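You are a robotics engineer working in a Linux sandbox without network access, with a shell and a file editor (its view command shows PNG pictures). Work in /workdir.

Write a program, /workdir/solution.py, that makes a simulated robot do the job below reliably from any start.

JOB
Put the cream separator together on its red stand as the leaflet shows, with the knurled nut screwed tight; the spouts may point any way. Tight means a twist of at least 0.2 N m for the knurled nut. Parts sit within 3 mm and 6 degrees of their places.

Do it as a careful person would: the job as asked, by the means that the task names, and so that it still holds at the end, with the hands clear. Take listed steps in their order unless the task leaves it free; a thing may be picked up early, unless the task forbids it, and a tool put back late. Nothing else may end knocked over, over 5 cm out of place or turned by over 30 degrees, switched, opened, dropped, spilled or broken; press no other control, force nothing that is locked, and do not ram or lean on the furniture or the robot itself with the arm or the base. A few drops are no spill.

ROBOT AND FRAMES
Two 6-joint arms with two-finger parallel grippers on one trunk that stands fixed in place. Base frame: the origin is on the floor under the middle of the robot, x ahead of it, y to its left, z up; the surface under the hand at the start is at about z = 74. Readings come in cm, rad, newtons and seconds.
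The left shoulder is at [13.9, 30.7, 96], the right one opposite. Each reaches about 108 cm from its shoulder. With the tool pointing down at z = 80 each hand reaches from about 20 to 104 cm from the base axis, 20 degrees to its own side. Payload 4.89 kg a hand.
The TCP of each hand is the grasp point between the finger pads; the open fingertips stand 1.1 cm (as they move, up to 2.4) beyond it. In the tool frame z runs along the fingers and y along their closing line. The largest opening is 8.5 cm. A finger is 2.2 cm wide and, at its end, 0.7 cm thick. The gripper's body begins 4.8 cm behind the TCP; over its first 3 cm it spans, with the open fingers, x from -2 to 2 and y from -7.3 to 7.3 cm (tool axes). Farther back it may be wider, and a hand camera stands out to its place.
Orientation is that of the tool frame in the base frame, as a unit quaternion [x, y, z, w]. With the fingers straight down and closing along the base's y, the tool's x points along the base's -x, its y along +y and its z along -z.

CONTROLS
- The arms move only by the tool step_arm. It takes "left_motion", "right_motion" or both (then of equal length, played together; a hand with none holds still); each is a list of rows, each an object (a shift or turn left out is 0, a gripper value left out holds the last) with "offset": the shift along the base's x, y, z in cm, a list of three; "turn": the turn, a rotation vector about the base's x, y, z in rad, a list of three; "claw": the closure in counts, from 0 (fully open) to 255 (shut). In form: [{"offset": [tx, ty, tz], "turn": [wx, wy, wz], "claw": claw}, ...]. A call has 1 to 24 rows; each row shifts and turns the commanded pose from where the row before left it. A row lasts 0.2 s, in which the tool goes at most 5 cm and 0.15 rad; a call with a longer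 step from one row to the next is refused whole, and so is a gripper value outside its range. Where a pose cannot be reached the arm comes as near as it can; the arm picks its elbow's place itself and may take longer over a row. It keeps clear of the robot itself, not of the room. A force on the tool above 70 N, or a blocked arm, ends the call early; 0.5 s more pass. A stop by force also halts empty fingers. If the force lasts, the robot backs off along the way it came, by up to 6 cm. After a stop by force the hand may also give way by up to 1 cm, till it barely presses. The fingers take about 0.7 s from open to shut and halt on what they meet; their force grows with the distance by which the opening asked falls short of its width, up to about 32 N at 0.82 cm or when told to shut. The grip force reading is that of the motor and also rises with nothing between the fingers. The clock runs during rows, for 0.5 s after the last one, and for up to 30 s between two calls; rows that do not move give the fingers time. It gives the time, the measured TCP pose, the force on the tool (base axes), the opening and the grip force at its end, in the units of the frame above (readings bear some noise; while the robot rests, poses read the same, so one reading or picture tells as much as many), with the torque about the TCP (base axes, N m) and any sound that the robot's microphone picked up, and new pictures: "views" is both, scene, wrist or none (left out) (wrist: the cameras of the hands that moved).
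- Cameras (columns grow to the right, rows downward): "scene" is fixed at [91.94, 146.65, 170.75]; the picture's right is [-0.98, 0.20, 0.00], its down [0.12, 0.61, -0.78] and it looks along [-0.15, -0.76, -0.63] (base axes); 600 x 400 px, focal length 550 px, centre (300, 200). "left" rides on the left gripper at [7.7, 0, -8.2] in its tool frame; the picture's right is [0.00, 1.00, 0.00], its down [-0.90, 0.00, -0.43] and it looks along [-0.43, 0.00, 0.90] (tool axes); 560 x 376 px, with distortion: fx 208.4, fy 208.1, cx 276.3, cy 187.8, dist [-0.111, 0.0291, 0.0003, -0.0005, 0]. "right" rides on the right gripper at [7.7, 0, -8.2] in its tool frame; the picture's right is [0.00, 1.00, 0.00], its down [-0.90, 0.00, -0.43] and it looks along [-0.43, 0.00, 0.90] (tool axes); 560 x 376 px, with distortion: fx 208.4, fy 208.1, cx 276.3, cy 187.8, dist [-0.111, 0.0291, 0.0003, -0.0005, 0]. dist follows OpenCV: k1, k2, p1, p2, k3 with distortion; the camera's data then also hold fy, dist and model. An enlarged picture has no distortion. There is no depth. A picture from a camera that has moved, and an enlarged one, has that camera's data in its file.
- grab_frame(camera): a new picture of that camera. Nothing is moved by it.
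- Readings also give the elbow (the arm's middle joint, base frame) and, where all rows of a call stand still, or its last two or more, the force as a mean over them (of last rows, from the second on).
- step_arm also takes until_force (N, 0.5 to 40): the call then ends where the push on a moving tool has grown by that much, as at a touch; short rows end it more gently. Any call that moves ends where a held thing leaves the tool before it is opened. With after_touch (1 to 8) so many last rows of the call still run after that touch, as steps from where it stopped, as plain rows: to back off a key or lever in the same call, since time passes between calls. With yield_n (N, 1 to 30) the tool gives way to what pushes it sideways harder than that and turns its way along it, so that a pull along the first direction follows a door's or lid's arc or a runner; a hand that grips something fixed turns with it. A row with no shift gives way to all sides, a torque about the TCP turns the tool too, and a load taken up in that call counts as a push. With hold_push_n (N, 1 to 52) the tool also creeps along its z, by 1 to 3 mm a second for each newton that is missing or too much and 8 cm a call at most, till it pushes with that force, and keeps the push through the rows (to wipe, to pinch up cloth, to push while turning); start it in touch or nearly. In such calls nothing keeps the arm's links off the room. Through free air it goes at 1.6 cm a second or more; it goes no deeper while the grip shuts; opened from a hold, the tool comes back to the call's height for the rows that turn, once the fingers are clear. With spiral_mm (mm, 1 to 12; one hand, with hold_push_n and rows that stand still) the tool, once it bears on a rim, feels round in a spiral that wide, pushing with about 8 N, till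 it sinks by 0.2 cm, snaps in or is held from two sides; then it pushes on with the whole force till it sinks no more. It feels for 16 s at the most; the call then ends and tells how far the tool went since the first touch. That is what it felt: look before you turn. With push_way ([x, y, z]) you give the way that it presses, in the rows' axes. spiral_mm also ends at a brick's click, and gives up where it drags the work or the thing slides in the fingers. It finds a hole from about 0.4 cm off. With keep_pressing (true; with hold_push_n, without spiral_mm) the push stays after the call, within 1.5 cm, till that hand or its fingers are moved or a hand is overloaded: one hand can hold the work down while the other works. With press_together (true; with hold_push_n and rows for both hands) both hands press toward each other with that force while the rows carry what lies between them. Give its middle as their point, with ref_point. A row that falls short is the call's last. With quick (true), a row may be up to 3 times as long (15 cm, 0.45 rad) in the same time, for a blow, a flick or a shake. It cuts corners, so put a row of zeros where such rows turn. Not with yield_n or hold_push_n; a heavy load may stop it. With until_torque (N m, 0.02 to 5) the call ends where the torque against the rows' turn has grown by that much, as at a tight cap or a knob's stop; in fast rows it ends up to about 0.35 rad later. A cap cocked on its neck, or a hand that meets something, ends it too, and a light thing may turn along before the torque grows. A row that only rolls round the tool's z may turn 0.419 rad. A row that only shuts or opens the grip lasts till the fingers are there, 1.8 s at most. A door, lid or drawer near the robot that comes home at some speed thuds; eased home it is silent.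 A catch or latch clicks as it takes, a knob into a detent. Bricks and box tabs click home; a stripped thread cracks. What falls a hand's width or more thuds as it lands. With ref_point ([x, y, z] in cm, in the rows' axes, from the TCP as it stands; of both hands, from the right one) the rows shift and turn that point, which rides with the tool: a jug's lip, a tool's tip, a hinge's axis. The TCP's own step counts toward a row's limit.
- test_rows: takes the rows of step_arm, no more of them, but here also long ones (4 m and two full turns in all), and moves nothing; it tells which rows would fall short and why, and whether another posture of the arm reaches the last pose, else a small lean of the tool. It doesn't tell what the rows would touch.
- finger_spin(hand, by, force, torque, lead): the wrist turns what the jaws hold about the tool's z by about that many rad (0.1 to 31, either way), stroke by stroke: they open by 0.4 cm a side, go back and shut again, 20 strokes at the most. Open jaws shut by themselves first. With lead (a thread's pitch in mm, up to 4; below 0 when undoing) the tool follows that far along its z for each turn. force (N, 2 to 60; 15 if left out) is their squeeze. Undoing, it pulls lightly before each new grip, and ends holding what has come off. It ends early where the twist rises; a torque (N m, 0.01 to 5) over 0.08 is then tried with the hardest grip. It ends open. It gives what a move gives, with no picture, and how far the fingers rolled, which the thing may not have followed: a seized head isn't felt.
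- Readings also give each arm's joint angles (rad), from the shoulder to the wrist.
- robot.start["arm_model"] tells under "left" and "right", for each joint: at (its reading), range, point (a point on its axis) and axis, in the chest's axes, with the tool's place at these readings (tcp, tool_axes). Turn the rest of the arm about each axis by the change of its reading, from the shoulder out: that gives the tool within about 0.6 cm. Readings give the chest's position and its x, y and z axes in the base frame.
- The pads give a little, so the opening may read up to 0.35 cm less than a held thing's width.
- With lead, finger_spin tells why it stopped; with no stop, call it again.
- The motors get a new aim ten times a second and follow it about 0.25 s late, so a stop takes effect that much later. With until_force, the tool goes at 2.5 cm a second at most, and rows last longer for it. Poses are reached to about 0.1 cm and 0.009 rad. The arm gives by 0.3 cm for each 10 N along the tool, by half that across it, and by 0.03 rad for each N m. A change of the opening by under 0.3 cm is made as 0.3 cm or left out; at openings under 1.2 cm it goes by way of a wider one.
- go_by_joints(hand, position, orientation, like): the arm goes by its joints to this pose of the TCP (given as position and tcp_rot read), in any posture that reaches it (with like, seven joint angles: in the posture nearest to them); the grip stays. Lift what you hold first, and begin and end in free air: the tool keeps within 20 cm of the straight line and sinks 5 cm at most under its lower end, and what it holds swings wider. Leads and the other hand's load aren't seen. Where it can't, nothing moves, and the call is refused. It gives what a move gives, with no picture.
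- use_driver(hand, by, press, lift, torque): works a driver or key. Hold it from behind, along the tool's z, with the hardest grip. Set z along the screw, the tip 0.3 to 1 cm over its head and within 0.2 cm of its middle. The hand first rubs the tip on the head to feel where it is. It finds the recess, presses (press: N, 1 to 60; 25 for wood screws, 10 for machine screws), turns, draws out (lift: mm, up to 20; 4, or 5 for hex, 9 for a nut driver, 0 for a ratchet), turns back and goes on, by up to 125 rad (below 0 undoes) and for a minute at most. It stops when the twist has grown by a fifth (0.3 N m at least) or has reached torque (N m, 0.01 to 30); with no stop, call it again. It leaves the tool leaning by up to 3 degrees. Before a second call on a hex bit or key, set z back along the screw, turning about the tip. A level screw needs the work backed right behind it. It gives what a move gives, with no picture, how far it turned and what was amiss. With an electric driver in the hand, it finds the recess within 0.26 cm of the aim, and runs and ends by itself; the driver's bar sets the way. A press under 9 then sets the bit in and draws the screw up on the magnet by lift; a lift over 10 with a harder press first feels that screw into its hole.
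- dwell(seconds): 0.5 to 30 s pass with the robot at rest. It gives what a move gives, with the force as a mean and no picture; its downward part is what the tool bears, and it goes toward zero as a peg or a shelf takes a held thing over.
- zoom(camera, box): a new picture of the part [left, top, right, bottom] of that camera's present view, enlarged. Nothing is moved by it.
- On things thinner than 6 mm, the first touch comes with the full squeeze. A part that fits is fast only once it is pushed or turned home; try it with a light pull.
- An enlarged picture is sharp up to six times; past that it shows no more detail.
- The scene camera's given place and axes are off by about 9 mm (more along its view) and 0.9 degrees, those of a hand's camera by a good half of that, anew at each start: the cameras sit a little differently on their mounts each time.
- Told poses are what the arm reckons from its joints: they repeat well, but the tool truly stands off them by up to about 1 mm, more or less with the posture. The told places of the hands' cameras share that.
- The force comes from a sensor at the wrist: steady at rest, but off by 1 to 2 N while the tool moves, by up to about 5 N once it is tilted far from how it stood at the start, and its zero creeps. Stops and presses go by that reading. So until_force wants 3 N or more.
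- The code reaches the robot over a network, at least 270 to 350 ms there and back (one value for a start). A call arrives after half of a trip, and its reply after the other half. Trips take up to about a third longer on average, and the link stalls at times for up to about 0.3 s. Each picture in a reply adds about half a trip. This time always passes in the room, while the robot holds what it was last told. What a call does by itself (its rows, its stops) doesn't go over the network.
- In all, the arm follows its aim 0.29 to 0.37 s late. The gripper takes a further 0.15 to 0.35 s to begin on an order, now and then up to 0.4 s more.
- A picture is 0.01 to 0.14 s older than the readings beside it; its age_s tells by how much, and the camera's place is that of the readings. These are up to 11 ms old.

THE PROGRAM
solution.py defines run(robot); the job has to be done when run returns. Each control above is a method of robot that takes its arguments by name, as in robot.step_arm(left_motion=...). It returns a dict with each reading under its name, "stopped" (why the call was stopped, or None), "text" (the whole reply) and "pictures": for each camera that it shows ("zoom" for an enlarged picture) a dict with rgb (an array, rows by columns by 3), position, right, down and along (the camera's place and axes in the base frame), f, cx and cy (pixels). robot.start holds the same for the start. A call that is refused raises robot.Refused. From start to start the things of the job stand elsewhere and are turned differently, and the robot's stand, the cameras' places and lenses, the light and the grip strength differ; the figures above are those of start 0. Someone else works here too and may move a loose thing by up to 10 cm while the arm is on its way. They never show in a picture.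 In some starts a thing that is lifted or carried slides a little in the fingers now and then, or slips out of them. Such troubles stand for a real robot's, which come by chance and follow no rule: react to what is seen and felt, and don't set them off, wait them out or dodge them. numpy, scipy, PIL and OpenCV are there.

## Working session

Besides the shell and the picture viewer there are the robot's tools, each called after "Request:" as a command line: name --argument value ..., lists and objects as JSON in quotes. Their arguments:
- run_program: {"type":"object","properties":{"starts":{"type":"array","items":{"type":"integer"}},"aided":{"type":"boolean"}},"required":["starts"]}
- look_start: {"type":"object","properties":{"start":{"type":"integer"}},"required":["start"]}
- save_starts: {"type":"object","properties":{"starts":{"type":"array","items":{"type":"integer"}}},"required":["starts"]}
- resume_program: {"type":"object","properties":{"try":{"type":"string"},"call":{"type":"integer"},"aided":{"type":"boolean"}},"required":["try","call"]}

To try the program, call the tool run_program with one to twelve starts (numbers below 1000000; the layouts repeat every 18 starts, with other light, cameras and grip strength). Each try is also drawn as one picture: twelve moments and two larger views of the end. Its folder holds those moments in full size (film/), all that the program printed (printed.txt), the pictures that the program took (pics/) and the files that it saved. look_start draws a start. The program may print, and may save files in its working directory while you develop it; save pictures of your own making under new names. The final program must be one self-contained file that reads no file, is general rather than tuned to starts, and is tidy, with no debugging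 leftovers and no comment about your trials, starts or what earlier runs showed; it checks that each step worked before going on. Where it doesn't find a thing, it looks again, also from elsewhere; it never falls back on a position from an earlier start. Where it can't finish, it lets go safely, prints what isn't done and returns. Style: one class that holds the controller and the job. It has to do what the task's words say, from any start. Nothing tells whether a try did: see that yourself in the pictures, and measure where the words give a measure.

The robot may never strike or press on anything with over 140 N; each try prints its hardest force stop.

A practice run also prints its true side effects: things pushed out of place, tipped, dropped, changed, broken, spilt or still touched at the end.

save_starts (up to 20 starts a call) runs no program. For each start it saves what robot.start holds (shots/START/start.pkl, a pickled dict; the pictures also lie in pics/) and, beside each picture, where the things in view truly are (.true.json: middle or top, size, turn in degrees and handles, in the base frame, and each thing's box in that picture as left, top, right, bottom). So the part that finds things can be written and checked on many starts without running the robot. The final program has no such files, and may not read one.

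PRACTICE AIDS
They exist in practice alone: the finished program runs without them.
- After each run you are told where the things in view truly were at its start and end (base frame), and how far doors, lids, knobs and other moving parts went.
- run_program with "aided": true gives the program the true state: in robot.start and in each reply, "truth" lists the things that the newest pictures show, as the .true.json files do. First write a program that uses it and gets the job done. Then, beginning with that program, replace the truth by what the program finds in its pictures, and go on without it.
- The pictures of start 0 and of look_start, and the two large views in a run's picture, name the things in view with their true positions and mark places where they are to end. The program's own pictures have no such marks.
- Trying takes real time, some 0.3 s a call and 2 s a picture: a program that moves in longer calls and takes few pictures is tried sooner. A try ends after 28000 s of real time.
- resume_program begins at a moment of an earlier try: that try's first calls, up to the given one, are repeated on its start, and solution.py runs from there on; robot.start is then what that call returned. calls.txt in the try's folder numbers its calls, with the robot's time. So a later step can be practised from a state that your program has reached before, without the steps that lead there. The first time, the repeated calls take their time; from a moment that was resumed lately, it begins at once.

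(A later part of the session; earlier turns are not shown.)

```bash
cd /workdir; cat src/c_motion.py
```

```text
    # ------------------------------------------------------------------ the arms and what is in their way

    def shoulder(self, hand):
        return np.add(self.robot.start['arm_model'][hand]['point'][0], self.robot.start['chest position'])

    def arm(self, tools, hand, gap):
        """For tool frames: balls round the arm (the fingers' first), their radii, the slack in
        reach (below 0: out of reach) and the yaw that the joints' turns add up to."""
        base = self.shoulder(hand)
        side = np.sign(base[1])
        along = tools[:, :3, 2]
        head = tools[:, :3, 3] - 24.2 * along
        distance = norm(head[:, :2] - base[:2])
        heading = (np.arctan2(head[:, 1] - base[1], head[:, 0] - base[0]) +
                   side * np.arcsin(np.minimum(13.4 / distance, 1)))
        out, left = circle(1, 0, heading), circle(1, 0, heading + np.pi / 2)
        inward, link = -side * left, unit(np.cross(along, left))
        wrist = head - 10 * link
        forward, upward = ((wrist - base) * out).sum(1), wrist[:, 2] - base[2]
        span = np.hypot(forward, upward)
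        rise = np.arctan2(upward, forward) + np.arccos(np.clip((span ** 2 + 269.6) / (85 * span), -1, 1))
        elbow = base + 42.5 * (np.cos(rise)[:, None] * out + np.sin(rise)[:, None] * UP)
        roll = np.arctan2((np.cross(link, tools[:, :3, 0]) * along).sum(1), -(link * tools[:, :3, 0]).sum(1))
        slack = np.min([80.6 - span, forward - 12, 20 * (2.95 - np.abs(roll)),
                        40 * (.9 - np.abs((along * left).sum(1)))], 0)
        half, tip = gap / 2, fingertip(gap)
        own = [(0, way * y, z, r) for way in (1, -1) for y, z, r in (
            (half + .4, tip - 1.1, 1.2), (half + .7, tip - 3.3, 1.5), (half + 1.3, tip - 6.2, 2.2), (4.2, -8, 2.5))]
        own += [(0, 0, -10, 4), (8.2, 0, -9.3, 2.4), (-4.2, 0, -10.3, 2.8)]
        own += [(0, 0, z, 4.3) for z in (-14.5, -19, -23, -26)]
        own = np.array(own)
        joint = wrist - 12.7 * inward
        links = [(wrist + 5 * link, 4.3), (wrist - link, 4.3), (wrist - 6 * inward, 4.3),
                 (joint - 2 * inward, 4.2), (joint + 2 * inward, 4.2), (elbow, 6.2), (elbow + 13.8 * inward, 6.5)]
        links += [(joint + share * (elbow - joint), 4.2) for share in np.arange(.12, .9, .125)]
        links += [(base + 13.8 * inward + share * (elbow - base), 5.8) for share in (.25, .5, .75)]
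        balls = np.concatenate([carry(tools, own[:, :3]), np.stack([ball for ball, _ in links], 1)], 1)
        return balls, np.r_[own[:, 3], [radius for _, radius in links]], slack, heading + roll

    def poses_of(self, tools, hand):
        upright = tools[:, :3, :3] @ DOWN
        lean = swing(upright[:, :, 2])
        twist = spin(-lean) @ upright
        yaw = np.arctan2(twist[:, 1, 0], twist[:, 0, 0])
        lean = np.einsum('nij,nj->ni', spin(-yaw[:, None] * UP), lean)
        yaw += 2 * np.pi * np.round((self.arm(tools, hand, 0)[3] - yaw) / (2 * np.pi))
        return np.c_[tools[:, :3, 3], yaw, lean[:, :2]]

    def posts(self, near):
        """Upright cylinders (x, y, radius, top, may the fingers touch it) round all that stands about."""
        posts = [(70, 0, 999, self.table, bool(near))]
        posts += [(*post, any(norm(thing.pose[:2, 3] - post[:2]) < 2 for thing in near)) for post in self.holders]
        for thing in self.stack + self.waiting:
            x, y, foot = thing.pose[:3, 3]
            touch = any(thing is other for other in near)
            outline = np.array(PARTS[thing.kind]['outline'])
            radius, height = extent(thing.kind)
            posts.append((x, y, radius, foot + outline[outline[:, 0] > .6 * radius, 1].max(), touch))
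            posts.append((x, y, outline[outline[:, 0] <= .6 * radius, 0].max(initial=0) * .7, foot + height, touch))
            if 'pipe' in PARTS[thing.kind]:
                height, length = PARTS[thing.kind]['pipe']
                posts += [(x, y, .8, z + .8, False)
                          for x, y, z in carry(thing.pose, circle(np.linspace(6.4, length - .5, 4), height, 0))]
        if self.leaflet is not None:
            beside = frame(self.stack[0].pose[:3, 3], self.leaflet[:3, :3])
            crank = [(x, 7.5, 0) for x in range(-2, 10, 2)] + [(8, 9.5, 0), (8, 11.5, 0)]
            posts += [(x, y, 1.4, self.table + 10.5, False) for x, y, _ in carry(beside, np.array(crank))]
            posts.append((*beside[:2, 3], 8.5, self.table + 1.5, False))
        return np.array(posts, float)

    @staticmethod
    def hull(kind):
        """Points round a part, in its frame."""
        radius, height = extent(kind)
        angles = np.arange(16) * np.pi / 8
        points = [circle(radius, 0, angles), circle(radius, height, angles), np.zeros((1, 3))]
        if 'pipe' in PARTS[kind]:
            height, length = PARTS[kind]['pipe']
            points.append(circle(np.linspace(7, length + .5, 4), height - .7, 0))
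        return np.vstack(points)

    def clearance(self, tools, hand, gap, load=None, near=()):
        """For each tool frame, the room round arm and load points; below 0 also when out of reach.

        Fingers and load may touch the things in near.
        """
        balls, radii, slack, _ = self.arm(tools, hand, gap)
        touching = np.arange(len(radii)) < 9
        if load is not None:
            balls = np.concatenate([balls, load], 1)
            radii, touching = np.r_[radii, np.zeros(load.shape[1])], np.r_[touching, np.ones(load.shape[1], bool)]
        posts = self.posts(near)
        beside = np.hypot(balls[..., :1] - posts[:, 0], balls[..., 1:2] - posts[:, 1]) - posts[:, 2]
        above = balls[..., 2:] - posts[:, 3]
        room = np.where((beside > 0) & (above > 0), np.hypot(beside, above), np.maximum(beside, above))
        room = np.where(touching[:, None] & (posts[:, 4] > 0), 99, room).min(2)
        if self.leaflet is not None:
            half, back, high = LEAFLET
            x, y, z = np.moveaxis(carry(np.linalg.inv(self.leaflet), balls), -1, 0)
            front, top = (z * back - y * high) / np.hypot(back, high), z - high
            at_edge = (y < back) & ((y - back) * back + top * high > 0)
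            across = np.where(at_edge, np.hypot(y - back, top), np.maximum(np.maximum(front, top), y - 30))
            past = np.abs(x) - half
            room = np.minimum(room, np.where((across > 0) & (past > 0), np.hypot(across, past),
                                             np.maximum(across, past)) - .5)
        other = self.helper if hand == self.hand else self.hand
        others, sizes, _, _ = self.arm(self.tool(other)[None], other, self.gap(other))
        squares = np.square(balls).sum(-1)[..., None] + np.square(others[0]).sum(-1) - 2 * balls @ others[0].T
        room = np.minimum(room, (np.sqrt(np.abs(squares)) - sizes).min(2))
        return np.where(slack < 0, slack - 9, (room - radii).min(1))

    @staticmethod
    def between(corners, pace):
        """Poses along straight stretches between these, at most this share of a full row apart."""
        poses = [corners[0][None]]
        for start, end in zip(corners, corners[1:]):
            step = end - start
            rows = max(norm(step[:3]) / 4.8, (abs(step[3]) + norm(step[4:])) / .146)
            poses.append(np.linspace(start, end, int(np.ceil(rows / pace - 1e-6)) + 1)[1:])
        return np.vstack(poses)

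    def route(self, goal, hand, gap):
        """The corners of a short and clear way from where a hand is to a tool frame."""
        start, end = self.poses_of(np.stack([self.tool(hand), goal]), hand)
        load = carry(self.held.grip, self.hull(self.held.kind)) if self.held and hand == self.hand else None

        def room(poses):
            tools = tool_frames(poses)
            return self.clearance(tools, hand, gap, None if load is None else carry(tools, load))

        ends = room(np.stack([start, end]))
        aside = unit(np.cross(UP, end[:3] - start[:3]))
        ways = [[start, end]]
        levels = [min(start[2], end[2]) + 3] + [max(start[2], end[2]) + more for more in (0, 4, 9, 15, 22, 30)]
        for level, draw, bend in itertools.product(levels, (0, 7, 16), (0, 10, -10, 22, -22)):
            corners = [start.copy(), end.copy()]
            for corner in corners:
                home = self.shoulder(hand)[:2] - corner[:2]
                corner[:2] += unit(home) * np.clip(norm(home) - 70, 0, draw)
                corner[2] = max(corner[2], level)
            middle = (corners[0] + corners[1]) / 2 + np.r_[bend * aside, 0, 0, 0]
            ways.append([start, corners[0], *([middle] if bend else []), corners[1], end])
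        best, best_room = None, -99
        for way in sorted(ways, key=lambda way: len(self.between(way, .25)) + .5 * max(pose[2] for pose in way)):
            poses = self.between(way, .4)
            wanted = np.minimum(3, np.minimum(*(free + .3 * norm(poses[:, :3] - pose[:3]) - .1
                                                for free, pose in zip(np.maximum(ends, 0), (start, end)))))
            spare = (room(poses) - wanted)[1:].min(initial=0)
            if spare > best_room:
                best, best_room = way, spare
            if spare >= 0:
                break
        if best_room < -2:
            raise RuntimeError('there is no clear way for the %s hand' % hand)
        return best

    # ------------------------------------------------------------------ moving

    def play(self, rows, hand=None, **options):
        """Plays rows, in as many calls as it takes. Returns why it was stopped, if it was."""
        for first in range(0, len(rows), 24):
            self.state = self.robot.step_arm(**{(hand or self.hand) + '_motion': rows[first:first + 24]}, **options)
            if self.state['stopped']:
                break
        return self.state['stopped']

    @staticmethod
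    def counts(gap):
        return int(np.clip(round(255 * (1 - gap / 8.5)), 0, 255))

    def rows_along(self, corners, pace=1.):
        tools = tool_frames(self.between(corners, pace))
        turns = tools[1:, :3, :3] @ np.swapaxes(tools[:-1, :3, :3], 1, 2)
        return [{'offset': offset.tolist(), 'turn': Rotation.from_matrix(turn).as_rotvec().tolist()}
                for offset, turn in zip(np.diff(tools[:, :3, 3], axis=0), turns)]

    def rows_to(self, goal, hand=None, pace=1.):
        hand = hand or self.hand
        return self.rows_along(self.poses_of(np.stack([self.tool(hand), goal]), hand), pace)

    @staticmethod
    def rows_by(shift, step):
        count = max(1, int(np.ceil(norm(shift) / step)))
        return [{'offset': (np.asarray(shift) / count).tolist()} for _ in range(count)]

    def travel(self, goal, hand=None, gap=None):
        """Goes through free air to a tool frame, setting empty fingers to this opening on the way."""
        hand = hand or self.hand
        for _ in range(3):
            rows = self.rows_along(self.route(goal, hand, max(gap or 0, self.gap(hand))), .7 if self.held else 1.)
            if gap is not None:
                rows = [{**(rows or [{}])[0], 'claw': self.counts(gap)}] + rows[1:] + [{}] * (4 - len(rows))
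            stopped = self.play(rows, hand)
            self.check_hold()
            miss = np.linalg.inv(goal) @ self.tool(hand)
            if norm(miss[:3, 3]) < .5 and np.trace(miss[:3, :3]) > 2.998:
                return
            if stopped:
                self.play(self.rows_by(3 * UP, 1.5), hand)
        raise RuntimeError('the %s hand did not get where it should' % hand)

    def check_hold(self):
        """Raises when the part that should be in the fingers is gone."""
        if self.held and self.gap() < .4 * PARTS[self.held.kind]['grip'][3]:
            kind, self.held = self.held.kind, None
            raise RuntimeError('the %s slipped from the fingers' % kind)

    def strain(self, room):
        """The cost of having only so much room."""
        return np.where(room < .3, 999 - room, 2 * np.square(np.maximum(3.5 - room, 0)))

    def look_at(self, point, height=34.):
        """Takes the camera to where it looks down on a point of the table."""
        home = point[:2] - self.shoulder(self.hand)[:2]
        options, costs = [], []
        for turn, tilt, back in itertools.product((0, .6, -.6, 1.3, -1.3), (0, .3), (0, 6, 12, 18, 24, 32)):
            yaw = np.arctan2(home[1], home[0]) + turn
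            options.append([*(point[:2] - circle(back + 12 * tilt, 0, yaw)[:2]), self.table + height + 8 * tilt,
                            yaw, 0, -tilt])
            costs.append(abs(turn) + 4 * tilt + abs(back - 6 - 30 * tilt) / 5)
        tools = tool_frames(np.array(options))
        self.travel(tools[np.argmin(costs + self.strain(self.clearance(tools, self.hand, 0)))], gap=0)
        rows, columns = self.robot.start['pictures'][self.hand]['rgb'].shape[:2]
        return [self.wide_view(), self.zoom([.2 * columns, .08 * rows, .8 * columns, .68 * rows])]

    # ------------------------------------------------------------------ grips

    @staticmethod
    def grips(grip, tilts, flare=0.):
        """Tool frames in a part's frame that pinch it, tilted about the closing line; and those tilts."""
        radius, low, high, width, _ = grip
        pad = np.array(list(itertools.product(np.linspace(-1.1, 1.1, 12), [0],
                                              fingertip(width) - np.linspace(0, 2.4, 13))))
        found = []
        for tilt, side in itertools.product(tilts, (1, -1) if radius else (1,)):
            axes = spin([0, -tilt, 0]) @ DOWN
            x, _, z = (pad @ axes.T).T
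            middle = x[z <= z.min() + high - low].mean()
            wall = frame([0, side * radius, low], spin([-side * flare, 0, 0]))
            found.append((wall @ frame([-middle, 0, -z.min()], axes), tilt))
        return [np.array(column) for column in zip(*found)]

    def seat_of(self, kind):
        """The frame of the place where the next part belongs."""
        guide = next(thing for thing in self.stack if thing.kind == PARTS[kind]['onto'])
        height = PARTS[kind]['seat'] + DISC_PITCH * sum(thing.kind == kind for thing in self.stack)
        return frame([*carry(guide.pose, UP[None] * extent(guide.kind)[1] * .8)[0, :2], self.table + height])

    def stack_top(self):
        return max(thing.pose[2, 3] + extent(thing.kind)[1] for thing in self.stack)

    def rise_over(self, thing):
        """How far the fingers go up from their grip on a part to look at it from clear above."""
        return extent(thing.kind)[1] - PARTS[thing.kind]['grip'][1] + (5.5 if 'disc' in thing.kind else 4)

    def plan_grip(self, thing):
        """The tool frame, in the part's frame, that suits both taking it and fitting it."""
        kind, hand = thing.kind, self.hand
        radius, _, _, width, opening = PARTS[kind]['grip']
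        turns = np.arange(24) * np.pi / 12
        if kind == 'rubber ring':
            tilts = (-.8, .8)
        else:
            tilts = (0, -.2, -.4, -.6, -.8, .2, .4) + ((-.95, .6, .8) if radius else ())
        grips, tilts = self.grips(PARTS[kind]['grip'], tilts, PARTS[kind].get('flare', 0))
        around = turned(turns)[None] @ grips[:, None]
        shape, around = around.shape[:2], around.reshape(-1, 4, 4)
        seat = self.seat_of(kind)
        takes, gives = thing.pose @ around, seat @ around
        over = frame(UP * (self.stack_top() + 2.5 - seat[2, 3]))
        load = np.tile(carry(over @ seat, self.hull(kind)[:33]), (len(gives), 1, 1))
        take_costs = self.strain(np.minimum(
            self.clearance(takes, hand, opening, near=[thing]),
            self.clearance(frame(UP * self.rise_over(thing)) @ takes, hand, opening))).reshape(shape)
        give_costs = self.strain(np.minimum(
            self.clearance(gives, hand, opening, near=self.stack),
            self.clearance(over @ gives, hand, width, load, self.stack))).reshape(shape)
        if kind == 'rubber ring' and thing.pose[2, 3] > self.table + 1:
            take_costs += 150 * np.cos(turns) ** 2
        take_yaws, give_yaws = (self.poses_of(tools, hand)[:, 3].reshape(shape) for tools in (takes, gives))
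        now = self.poses_of(self.tool()[None], hand)[0, 3]
        take_costs += 1.5 * np.abs(take_yaws - now) + (np.where(tilts > 0, 30, 14) * np.abs(tilts))[:, None]
        total = take_costs + (give_costs[:, None] + 2 * np.abs(give_yaws[:, None] - take_yaws[..., None])).min(2)
        if total.min() > 900:
            raise RuntimeError('the %s is out of reach' % kind)
        return around[np.argmin(total + self.random.uniform(0, .5, shape))]

    def plan_seating(self, turns):
        """The tool frame that holds the part upright on its seat, turned by the best of these angles."""
        thing, seat = self.held, self.seat_of(self.held.kind)
        now = self.tool() @ thing.grip
        parts = seat @ turned(turns) @ frame([0, 0, 0], spin(-swing(now[:3, 2])) @ now[:3, :3])
        tools = parts @ np.linalg.inv(thing.grip)
        over = frame(UP * (self.stack_top() + 2.5 - seat[2, 3]))
        room = np.minimum(*(self.clearance(lift @ tools, self.hand, PARTS[thing.kind]['grip'][4],
                                           carry(lift @ parts, self.hull(thing.kind)), self.stack)
                            for lift in (np.eye(4), over)))
        yaws = self.poses_of(np.concatenate([self.tool()[None], tools]), self.hand)[:, 3]
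        return tools[np.argmin(self.strain(room) + 2 * np.abs(yaws[1:] - yaws[0]))]
```

```bash
cd /workdir; cat src/d_job.py; cat plan.py; cat dev.py
```

```text
    # ------------------------------------------------------------------ getting to know the table

    def survey(self):
        """Finds the stand, the leaflet and the parts, and measures how the hand camera sits."""
        start = [self.view_of(picture, camera) for camera, picture in self.robot.start['pictures'].items()]
        foot, _ = self.spot_stand(start)
        self.hand, self.helper = sorted(('left', 'right'), key=lambda hand: norm(self.shoulder(hand) - foot))
        self.park(self.helper)
        out = unit((foot - self.shoulder(self.hand)) * (1, 1, 0))
        views = []
        for ahead, aside in ((-14, 0), (10, 0), (0, 25), (0, -25), (-35, 0)):
            views += self.look_at(foot + ahead * out + aside * np.cross(UP, out))
            place, redness = self.spot_stand(views[::2])
            if len(views) >= 4 and redness > .8:
                break
        else:
            raise RuntimeError('the red stand is nowhere to be seen')
        self.stack = [SimpleNamespace(kind='stand', pose=frame(place))]
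        self.find_leaflet(start + views[::2])
        views += self.look_at(carry(self.leaflet, np.array([[-30., -14, 0]]))[0])
        self.measure_stand()
        for point in ((36, -24, 0), (36, 0, 0)):
            views += self.look_at(carry(self.leaflet, np.array([point], float))[0])
        self.find_leaflet(views[::2])
        self.recognise(views)
        for point in ((-38, 4, 0), (45, 12, 0), (0, -32, 0), (-35, -30, 0), (50, -30, 0)):
            if self.missing():
                views += self.look_at(carry(self.leaflet, np.array([point], float))[0])
                self.recognise(views[-6:])
        self.holders = [(*thing.pose[:2, 3], PARTS[thing.kind]['holder'][0], self.table + PARTS[thing.kind]['holder'][1])
                        for thing in self.waiting if 'holder' in PARTS[thing.kind]]

    def park(self, hand):
        """Takes a hand out of the way, to its own side."""
        shoulder = self.shoulder(hand)
        self.travel(frame(shoulder + (42, 7 * np.sign(shoulder[1]), 19), DOWN), hand)

    def measure_stand(self):
        """Looks at the stand from near and far and from several sides, to calibrate the camera on it."""
        views = []
        for attempt in range(2):
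            stand = self.stack[0].pose
            out = unit(stand[:2, 3] - self.shoulder(self.hand)[:2])
            heading = np.arctan2(out[1], out[0])
            for height, turn, aside in ((33, .4, 12), (19, 1.4, 0), (14.5, 0, 0), (19, -1.4, 0)):
                yaw = heading + turn + .3 * attempt
                point = stand[:3, 3] + circle(aside, height, yaw + np.pi / 2)
                self.travel(tool_frames(np.r_[point, yaw, 0, 0]), gap=8.5)
                views.append(self.close_view('stand', stand, 1.5))
            if self.calibrate(views):
                return
            self.mount_error, self.table = np.zeros(6), TABLE
            self.stack[0].pose = frame(self.spot_stand(views + self.look_at(stand[:3, 3]))[0])
        raise RuntimeError('the stand could not be measured')

    def search(self, kind, around):
        """The nearest waiting part of a kind. Looks round a point, then everywhere, if none is known."""
        places = [(0, 0, 0), (36, -24, 0), (36, 2, 0), (5, -28, 0), (-28, -22, 0), (-35, 0, 0)]
        points = [around, around + (-8, 8, 0), around + (-8, -8, 0), *carry(self.leaflet, np.array(places, float))[1:]]
        views = []
        for point in [*points, None]:
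            known = [thing for thing in self.waiting if thing.kind == kind]
            if known and (not views or kind not in self.missing() or len(views) >= 6):
                return min(known, key=lambda thing: norm(thing.pose[:2, 3] - self.stack[0].pose[:2, 3]))
            if point is not None:
                views += self.look_at(point, 27)
                self.recognise(views[-4:], fallen=True)
        raise LookupError('the %s is nowhere to be seen' % kind)

    # ------------------------------------------------------------------ taking a part

    def forget(self, thing):
        self.waiting = [other for other in self.waiting if other is not thing]

    def take(self, thing):
        """Looks at a waiting part from just above, pinches it and lifts it clear."""
        kind = thing.kind
        _, _, _, width, opening = PARTS[kind]['grip']
        rise = UP * self.rise_over(thing)
        for _ in range(3):
            grip, before = self.plan_grip(thing), thing.pose
            self.travel(frame(rise) @ before @ grip, gap=opening)
            view = self.close_view(kind, before, 1.5)
            pose, quality = self.fit(kind, before, [view], (.5, .5, .03, 0, 0, 0))
            if quality < .4 or self.tint_match(kind, pose, [view]) < .05:
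                self.forget(thing)
                raise RuntimeError('the %s is not where it was' % kind)
            thing.pose = self.with_heading(kind, pose, [view, self.wide_view()]) if 'pipe' in PARTS[kind] else pose
            if norm(pose[:3, 3] - before[:3, 3]) < 1 and thing.pose[:3, 0] @ before[:3, 0] > .95:
                break
        goal = pose @ grip
        self.play(self.rows_to(frame(rise) @ goal, pace=.5))
        if self.play(self.rows_by(goal[:3, 3] - self.tool()[:3, 3], 1.5), until_force=8):
            if self.tool()[2, 3] > goal[2, 3] + .25:
                self.play(self.rows_by(rise, 3))
                raise RuntimeError('the fingers met something over the %s' % kind)
        in_hand = np.linalg.inv(self.tool()) @ pose
        self.play([{'claw': 255}])
        if not .5 * width - .1 < self.gap() < width + .45:
            self.release(opening, rise)
            raise RuntimeError('the fingers did not close on the %s' % kind)
        self.forget(thing)
        thing.grip, self.held = in_hand, thing
        tops = [top for x, y, _, top in self.holders if np.hypot(x - pose[0, 3], y - pose[1, 3]) < 2]
        self.play(self.rows_by(UP * (max(tops + [pose[2, 3] + .5]) + 2.5 - pose[2, 3]), 1.5))
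        self.check_hold()

    def release(self, opening, shift, hand=None):
        if (hand or self.hand) == self.hand:
            self.held = None
        self.play([{'claw': self.counts(opening)}, {}] + self.rows_by(shift, 2.5), hand)

    # ------------------------------------------------------------------ fitting a part

    def bodies(self):
        return [(thing.kind, thing.pose) for thing in self.stack]

    def measure_held(self):
        """Measures how the part sits in the fingers and, where it shows, the part that is to guide it."""
        thing, tool = self.held, self.tool()
        pose = tool @ thing.grip
        view = self.close_view(thing.kind, pose, 1.5)
        by_wall = PARTS[thing.kind]['grip'][0] > 0
        spread = np.array((.2, .15, .2, .04, .05, .03) if by_wall else (.2, .06, .2, .015, .05, .015))
        pinch = tool @ frame([0, 0, 1.5])
        pose, quality = self.fit(thing.kind, pose, [view], spread, pinch)
        if quality < .5:
            pose, quality = max((pose, quality), self.fit(thing.kind, tool @ thing.grip, [view, self.wide_view()],
                                                          3 * spread, pinch, tries=9000), key=lambda fit: fit[1])
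        self.check_hold()
        if quality > .3:
            thing.grip = np.linalg.inv(tool) @ pose

    def lower(self, distance, force):
        """Lowers the hand, the last stretch slowly, till it meets this force. Tells whether it did."""
        slow = min(distance, 1.3)
        rows = (self.rows_by(-UP * (distance - slow), 1.) if distance > slow + .01 else []) + self.rows_by(-UP * slow, .14)
        stopped = self.play(rows, until_force=force)
        self.check_hold()
        return bool(stopped)

    def release_height(self, kind, seat):
        """How high over its seat a part is let go, where the hand can't follow it all the way down."""
        if kind == 'rubber ring':
            return 1.15
        if kind == 'skimming disc':
            stem = self.stack[1].pose[2, 3] + extent('bowl bottom')[1]
            return max(.45, stem - 4.5 - (self.tool()[2, 3] - (self.tool() @ self.held.grip)[2, 3]) - seat[2, 3])
        return 0

    def seat(self):
        """Carries the held part over the stand, lowers it onto its seat and lets go."""
        thing = self.held
        kind, seat = thing.kind, self.seat_of(thing.kind)
        over = UP * (self.stack_top() + 2.5 - seat[2, 3])
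        self.travel(frame(over) @ self.plan_seating(np.arange(24) * np.pi / 12))
        for nudge in ((0, 0), (0, 0), (.12, 0), (-.06, .1), (-.06, -.1), (.2, .15), (-.2, .15), (0, -.25)):
            self.measure_held()
            goal = frame(over + (*nudge, 0)) @ self.plan_seating(np.zeros(1))
            for _ in range(2):
                if norm((self.tool() @ thing.grip - goal @ thing.grip)[:2, 2:] @ [[0, 5], [1, 1]]).max() > .04:
                    self.play(self.rows_to(goal, pace=.4))
            short = self.release_height(kind, seat)
            height = (self.tool() @ thing.grip)[2, 3] - seat[2, 3]
            touched = self.lower(height - short + (0 if short else .5), 5)
            height = (self.tool() @ thing.grip)[2, 3] - seat[2, 3]
            if not touched or height < max(short, .8 if kind == 'knurled nut' else 0) + self.slack:
                break
            self.play(self.rows_by(over - UP * height, 2))
            self.check_hold()
        else:
            raise RuntimeError('the %s does not go down onto its seat' % kind)
        thing.pose = self.tool() @ thing.grip @ frame(-UP * short)
        tips = self.tool()[2, 3] - 2.4
        self.release(PARTS[kind]['grip'][4], UP * max(5, max(self.stack_top(), thing.pose[2, 3] + extent(kind)[1]) + 3 - tips))

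    def inspect(self, thing, lifted=0.):
        """Measures a part on the stand and tells whether it sits in its place, or so much higher."""
        seat = self.seat_of(thing.kind)
        expected = frame(seat[:3, 3] + UP * lifted, spin(-swing(thing.pose[:3, 2])) @ thing.pose[:3, :3])
        others = self.bodies()[1:2]
        view = self.close_view(thing.kind, expected, 1.5)
        pose, quality = self.fit(thing.kind, expected, [view], (.12, .12, .15, .02, .02, 0), others=others)
        if quality < .5:
            pose, quality = max((pose, quality), self.fit(thing.kind, expected @ frame(UP), [view, self.wide_view()],
                                                          (.5, .5, 1.5, .12, .12, 0), others=others, tries=9000),
                                key=lambda fit: fit[1])
        thing.pose = pose
        miss = pose[:3, 3] - expected[:3, 3]
        return quality > .3 and norm(miss[:2]) < .25 and abs(miss[2]) < self.slack and pose[2, 2] > np.cos(.07)

    def add(self, kind):
        """Fits the next part, trying again when it has been moved, is lost or sits badly."""
        around, thing = self.stack[0].pose[:3, 3], None
        for _ in range(7):
            try:
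                if self.held is None:
                    if not any(thing is other for other in self.waiting):
                        thing = self.search(kind, around)
                    around = thing.pose[:3, 3]
                    self.take(thing)
                self.seat()
                if self.inspect(thing, .85 if kind == 'knurled nut' else 0):
                    self.stack.append(thing)
                    return
                self.waiting.append(thing)
            except RuntimeError as trouble:
                print('Trying again:', trouble)
                if self.held is None and thing is not None and hasattr(thing, 'grip'):
                    around = (self.tool() @ thing.grip)[:3, 3]
        raise LookupError('the %s could not be fitted' % kind)

    # ------------------------------------------------------------------ the nut

    def hold_hood(self, turning):
        """The other hand takes the hood from the side and presses it down, so that the bowl can't turn."""
        hood = frame(next(thing for thing in self.stack if thing.kind == 'bowl hood').pose[:3, 3])
        grips, tilts = self.grips((0, 1, 3.7, 7.2, 8.5), (1, 1.1, 1.15, 1.2, 1.25, 1.3, 1.35))
        tools = (hood @ turned(np.arange(72) * np.pi / 36)[None] @ grips[:, None]).reshape(-1, 4, 4)
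        back = frame([0, 0, -7])
        room = np.minimum(self.clearance(tools, self.helper, 8.5, near=self.stack),
                          self.clearance(tools @ back, self.helper, 8.5, near=self.stack))
        balls, radii, _, _ = self.arm(tools, self.helper, 7.2)
        sweep, sizes, _, _ = self.arm(turning, self.hand, 4.2)
        apart = norm(balls[:, :15, None, None] - sweep[:, :11]) - radii[:15, None, None] - sizes[:11]
        costs = self.strain(room) + 25 * (apart.min((1, 3)) < .9).mean(1) + 3 * np.repeat(tilts, 72)
        if costs.min() > 900:
            raise LookupError('the other hand can not reach the hood')
        goal = tools[np.argmin(costs)]
        self.travel(goal @ back, self.helper, 8.5)
        if self.play(self.rows_by(goal[:3, 3] - self.tool(self.helper)[:3, 3], 1), self.helper, until_force=10):
            if norm(goal[:3, 3] - self.tool(self.helper)[:3, 3]) > 1:
                raise RuntimeError('the other hand met something on its way to the hood')
        self.play([{'claw': 255}], self.helper)
        if abs(self.gap(self.helper) - 7.1) > .5:
            raise RuntimeError('the other hand did not close on the hood')
        self.play(self.rows_by(-.8 * UP, .08), self.helper, until_force=14)

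    def roll_rows(self, angle, step):
        count = max(1, int(np.ceil(abs(angle) / step)))
        return [{'turn': (self.tool()[:3, 2] * angle / count).tolist()} for _ in range(count)]

    def screw_down(self, nut, tools):
        """Turns the nut stroke by stroke till it takes the twist asked for. Tells whether it does."""
        poses = self.poses_of(tools, self.hand)
        order = np.argsort(poses[:, 3])
        free = np.r_[False, self.clearance(tools[order], self.hand, 4.2, near=self.stack + [nut]) > .8, False]
        first, last = max(np.flatnonzero(np.diff(free)).reshape(-1, 2), key=np.ptp, default=(0, 0))
        if last - first < 4:
            raise RuntimeError('there is no room to turn the nut')
        begin, stroke = tools[order[last - 1]], poses[order[last - 1], 3] - poses[order[first], 3]
        self.travel(frame(5 * UP) @ begin, gap=4.4)
        self.play(self.rows_by(begin[:3, 3] + .1 * UP - self.tool()[:3, 3], 1.5), until_force=8)
        for count in range(int(50 / stroke) + 2):
            self.play([{'claw': 255}])
            if abs(self.gap() - 2.95) > .4:
                raise RuntimeError('the fingers did not close on the nut')
            if count == 0:
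                self.play(self.rows_by(-.2 * UP, .1))
            yaw = self.poses_of(self.tool()[None], self.hand)[0, 3]
            idle = self.state[self.hand + '_torque'][2]
            stopped = self.play(self.roll_rows(yaw - poses[order[first], 3], .3), until_torque=TIGHT)
            twist = abs(self.state[self.hand + '_torque'][2] - idle)
            if stopped and twist > .7 * TIGHT:
                return True
            yaw = self.poses_of(self.tool()[None], self.hand)[0, 3]
            self.play([{'claw': self.counts(4.2)}] + self.roll_rows(yaw - poses[order[last - 1], 3], .41))
        return False

    def tighten(self):
        """Screws the nut tight while the other hand keeps the bowl from turning."""
        nut = self.stack.pop()
        grip = self.grips((0, .35, 1.2, 2.95, 5), (0,))[0][0]
        turning = self.seat_of(nut.kind) @ turned(np.arange(48) * np.pi / 24) @ grip
        for _ in range(3):
            tight = False
            try:
                self.hold_hood(turning)
                tight = self.screw_down(nut, turning)
            except RuntimeError as trouble:
                print('Trying again:', trouble)
            self.release(5, 6 * UP)
            if norm(self.tool(self.helper)[:2, 3] - nut.pose[:2, 3]) < 8:
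                self.release(8.5, -8 * self.tool(self.helper)[:3, 2], self.helper)
            if self.inspect(nut) and tight:
                self.stack.append(nut)
                self.park(self.helper)
                return
        raise LookupError('the nut could not be screwed tight')

    # ------------------------------------------------------------------ the job

    def run(self):
        self.slack = .25
        try:
            self.survey()
            for kind in ORDER:
                self.add(kind)
                if kind == 'knurled nut':
                    self.tighten()
            print('The separator is put together.')
        except (LookupError, RuntimeError, self.robot.Refused) as trouble:
            print('Not finished: %s. Not fitted: %s.' % (trouble, ', '.join(ORDER[max(len(self.stack) - 1, 0):])))


def run(robot):
    Assembler(robot).run()
RESUME = None
SLACK = {k: 1.2 for k in ('skim milk spout', 'cream spout', 'float chamber', 'float', 'milk tank', 'tap plug')}
SLACK.update({'bowl hood': .4, 'knurled nut': .4})
def tweak(which, d):
    if which == 1: ORDER[:] = ['bowl bottom', 'bowl hood', 'knurled nut']; PARTS['bowl hood']['seat'] = 9.0; PARTS['knurled nut']['seat'] = 16.3
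    if which == 2: ORDER[:] = ORDER[10:]
    if which == 5: ORDER[:] = ORDER[:3]


# ===== development wrapper (not part of the final program) =====
import pickle, time, traceback, os
np.set_printoptions(precision=2, suppress=True, linewidth=200)
exec(open('/workdir/plan.py').read())
LOG = open('log.txt', 'w')
class Counted:
    def __init__(s, robot): s.r = robot; s.start = robot.start; s.Refused = robot.Refused; s.n = 0; s.truth = None
    def __getattr__(s, name):
        def call(**k):
            s.n += 1; r = getattr(s.r, name)(**k)
            if r.get('truth'): s.truth = r['truth']
            return r
        return call
class Dev(Assembler):
    def say(s, *a): print(f"{s.robot.n:3d} {s.state['time_s']:5.0f}", *a, file=LOG, flush=True)
    def true(s, kind, p):
        T = [t for t in s.robot.truth or [] if t['name'] == kind]
        if not T: return ''
        t = min(T, key=lambda t: np.hypot(t['centre'][0] - p[0], t['centre'][1] - p[1]) + abs(t['foot_top_z'][0] - p[2]))
        return f"TRUE {t['centre'][:2]} {t['foot_top_z']} tilt {t['tilt']}"
    def view_of(s, picture, camera):
        v = super().view_of(picture, camera); v.n = s.robot.n; return v
    def fit(s, kind, pose, views, spread, axes=None, others=(), tries=2500):
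        P, q = super().fit(kind, pose, views, spread, axes, others, tries)
        if tries > 100:
            d = P[:3, 3] - pose[:3, 3]
            s.say('   fit', kind, f'q{q:.2f}', P[:3, 3], 'd', d, 'tilt', np.degrees(swing(P[:3, 2])[:2]).round(1), s.true(kind, P[:3, 3]))
            s.fits.append(dict(n=s.robot.n, kind=kind, pose=pose, P=P, q=q, spread=spread, axes=axes, others=others, cal=s.mount_error, tool=s.tool(), gap=s.gap(),
                               views=[{k: v for k, v in vars(w).items() if k != 'fields'} for w in views]))
            v = views[0]; im = v.rgb[:, :, ::-1].copy()
            for u in s.project(v, carry(P, s.contour(kind, P, v, others)[0])): cv2.circle(im, (int(round(u[0])), int(round(u[1]))), 1, (0, 255, 0), -1)
            cv2.imwrite(f"f{s.robot.n:03d}_{kind.replace(' ', '')[:9]}.png", im)
        return P, q
    def play(s, rows, hand=None, **o):
        h = hand or s.hand; r = super().play(rows, hand, **o)
        if r or o or (rows and 'claw' in rows[0] and len(rows) == 1):
            s.say('   play', h[0], len(rows), o, s.tool(h)[:3, 3], 'F', s.state[h + '_wrist_force'], 'T', s.state[h + '_torque'], 'gap', s.gap(h), '| STOP ' + r[:110] if r else '')
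        for line in s.state.get('text', '').split('\n') if rows else []:
            if 'sound' in line.lower() or 'heard' in line.lower() or 'short' in line.lower(): s.say('   text', line[:200])
        return r
    def recognise(s, views, fallen=False):
        n = len(s.waiting); super().recognise(views, fallen)
        s.say('recognise', '|'.join(f'{t.kind[:8]} {t.score:.2f} {t.pose[0,3]:.1f},{t.pose[1,3]:.1f}' for t in s.waiting[n:]), 'MISSING', s.missing())
        s.seen.append([{k: v for k, v in vars(w).items() if k != 'fields'} for w in views])
    def calibrate(s, views):
        r = super().calibrate(views); s.say('calibrate', r, s.stack[0].pose[:3, 3], s.mount_error * [1, 1, 1, 57, 57, 57]); return r
    def find_leaflet(s, views):
        r = super().find_leaflet(views); s.say('leaflet', round(r, 2), s.leaflet[:2, 3], np.degrees(np.arctan2(*s.leaflet[1::-1, 0])).round(1)); return r
    def plan_grip(s, thing):
        g = super().plan_grip(thing); s.say('  grip', thing.kind, s.poses_of((thing.pose @ g)[None], s.hand)[0]); return g
    def lower(s, d, f):
        r = super().lower(d, f); s.say('  lowered', r, 'foot over table %.2f' % ((s.tool() @ s.held.grip)[2, 3] - s.table), 'seat %.2f' % (s.seat_of(s.held.kind)[2, 3] - s.table)); return r
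    def inspect(s, thing, lifted=0.):
        r = super().inspect(thing, lifted); s.say('  inspect', thing.kind, r, 'miss', thing.pose[:3, 3] - s.seat_of(thing.kind)[:3, 3]); return r
    def save(s, name):
        pickle.dump({k: v for k, v in vars(s).items() if k not in ('robot', 'state', 'sections', 'fits', 'seen')}, open(f'state{s.robot.n + s.base:03d}_{name}.pkl', 'wb'))
    def add(s, kind):
        if s.skip: s.skip -= 1; return
        s.say('ADD', kind); s.save(kind.replace(' ', '')); s.slack = SLACK.get(kind, s.slack0); super().add(kind)
    def tighten(s):
        if len(s.stack) - 1 > ORDER.index('knurled nut') + 1 or s.no_tighten: return
        s.say('TIGHTEN'); s.save('tighten'); super().tighten()
    def missing(s):
        kinds = list(FULL)
        for t in s.stack[1:] + s.waiting: kinds.remove(t.kind)
        return kinds
    def survey(s):
        if not RESUME: return super().survey()
        vars(s).update({k: v for k, v in pickle.load(open(RESUME, 'rb')).items() if k not in ('skip', 'no_tighten', 'base', 'slack0')})
        s.skip = len(s.stack) - 1; s.base = int(os.path.basename(RESUME)[5:8]); s.no_tighten = 'tighten' not in RESUME and 'knurled nut' in [t.kind for t in s.stack]
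FULL = list(ORDER)
_print = print
def run(robot):
    global print
    which = None
    for n in range(18):
        if np.allclose(pickle.load(open(f'/workdir/shots/{n}/start.pkl', 'rb'))['pictures']['scene']['position'], robot.start['pictures'].get('scene', {}).get('position', 0), atol=.02): which = n
    d = Dev(Counted(robot)); d.fits = []; d.seen = []; d.skip = 0; d.base = 0; d.no_tighten = False; d.slack0 = .25
    tweak(which, d)
    def both(*a, **k):
        _print(*a, **k)
        if 'file' not in k: d.say('PRINT', *a)
    print = both
    try: d.run()
    except Exception: d.say(traceback.format_exc())
    d.save('end'); d.say('END')
    pickle.dump(d.fits, open('fits.pkl', 'wb')); pickle.dump(d.seen, open('seen.pkl', 'wb'))
    _print(' ' * 1500)
```

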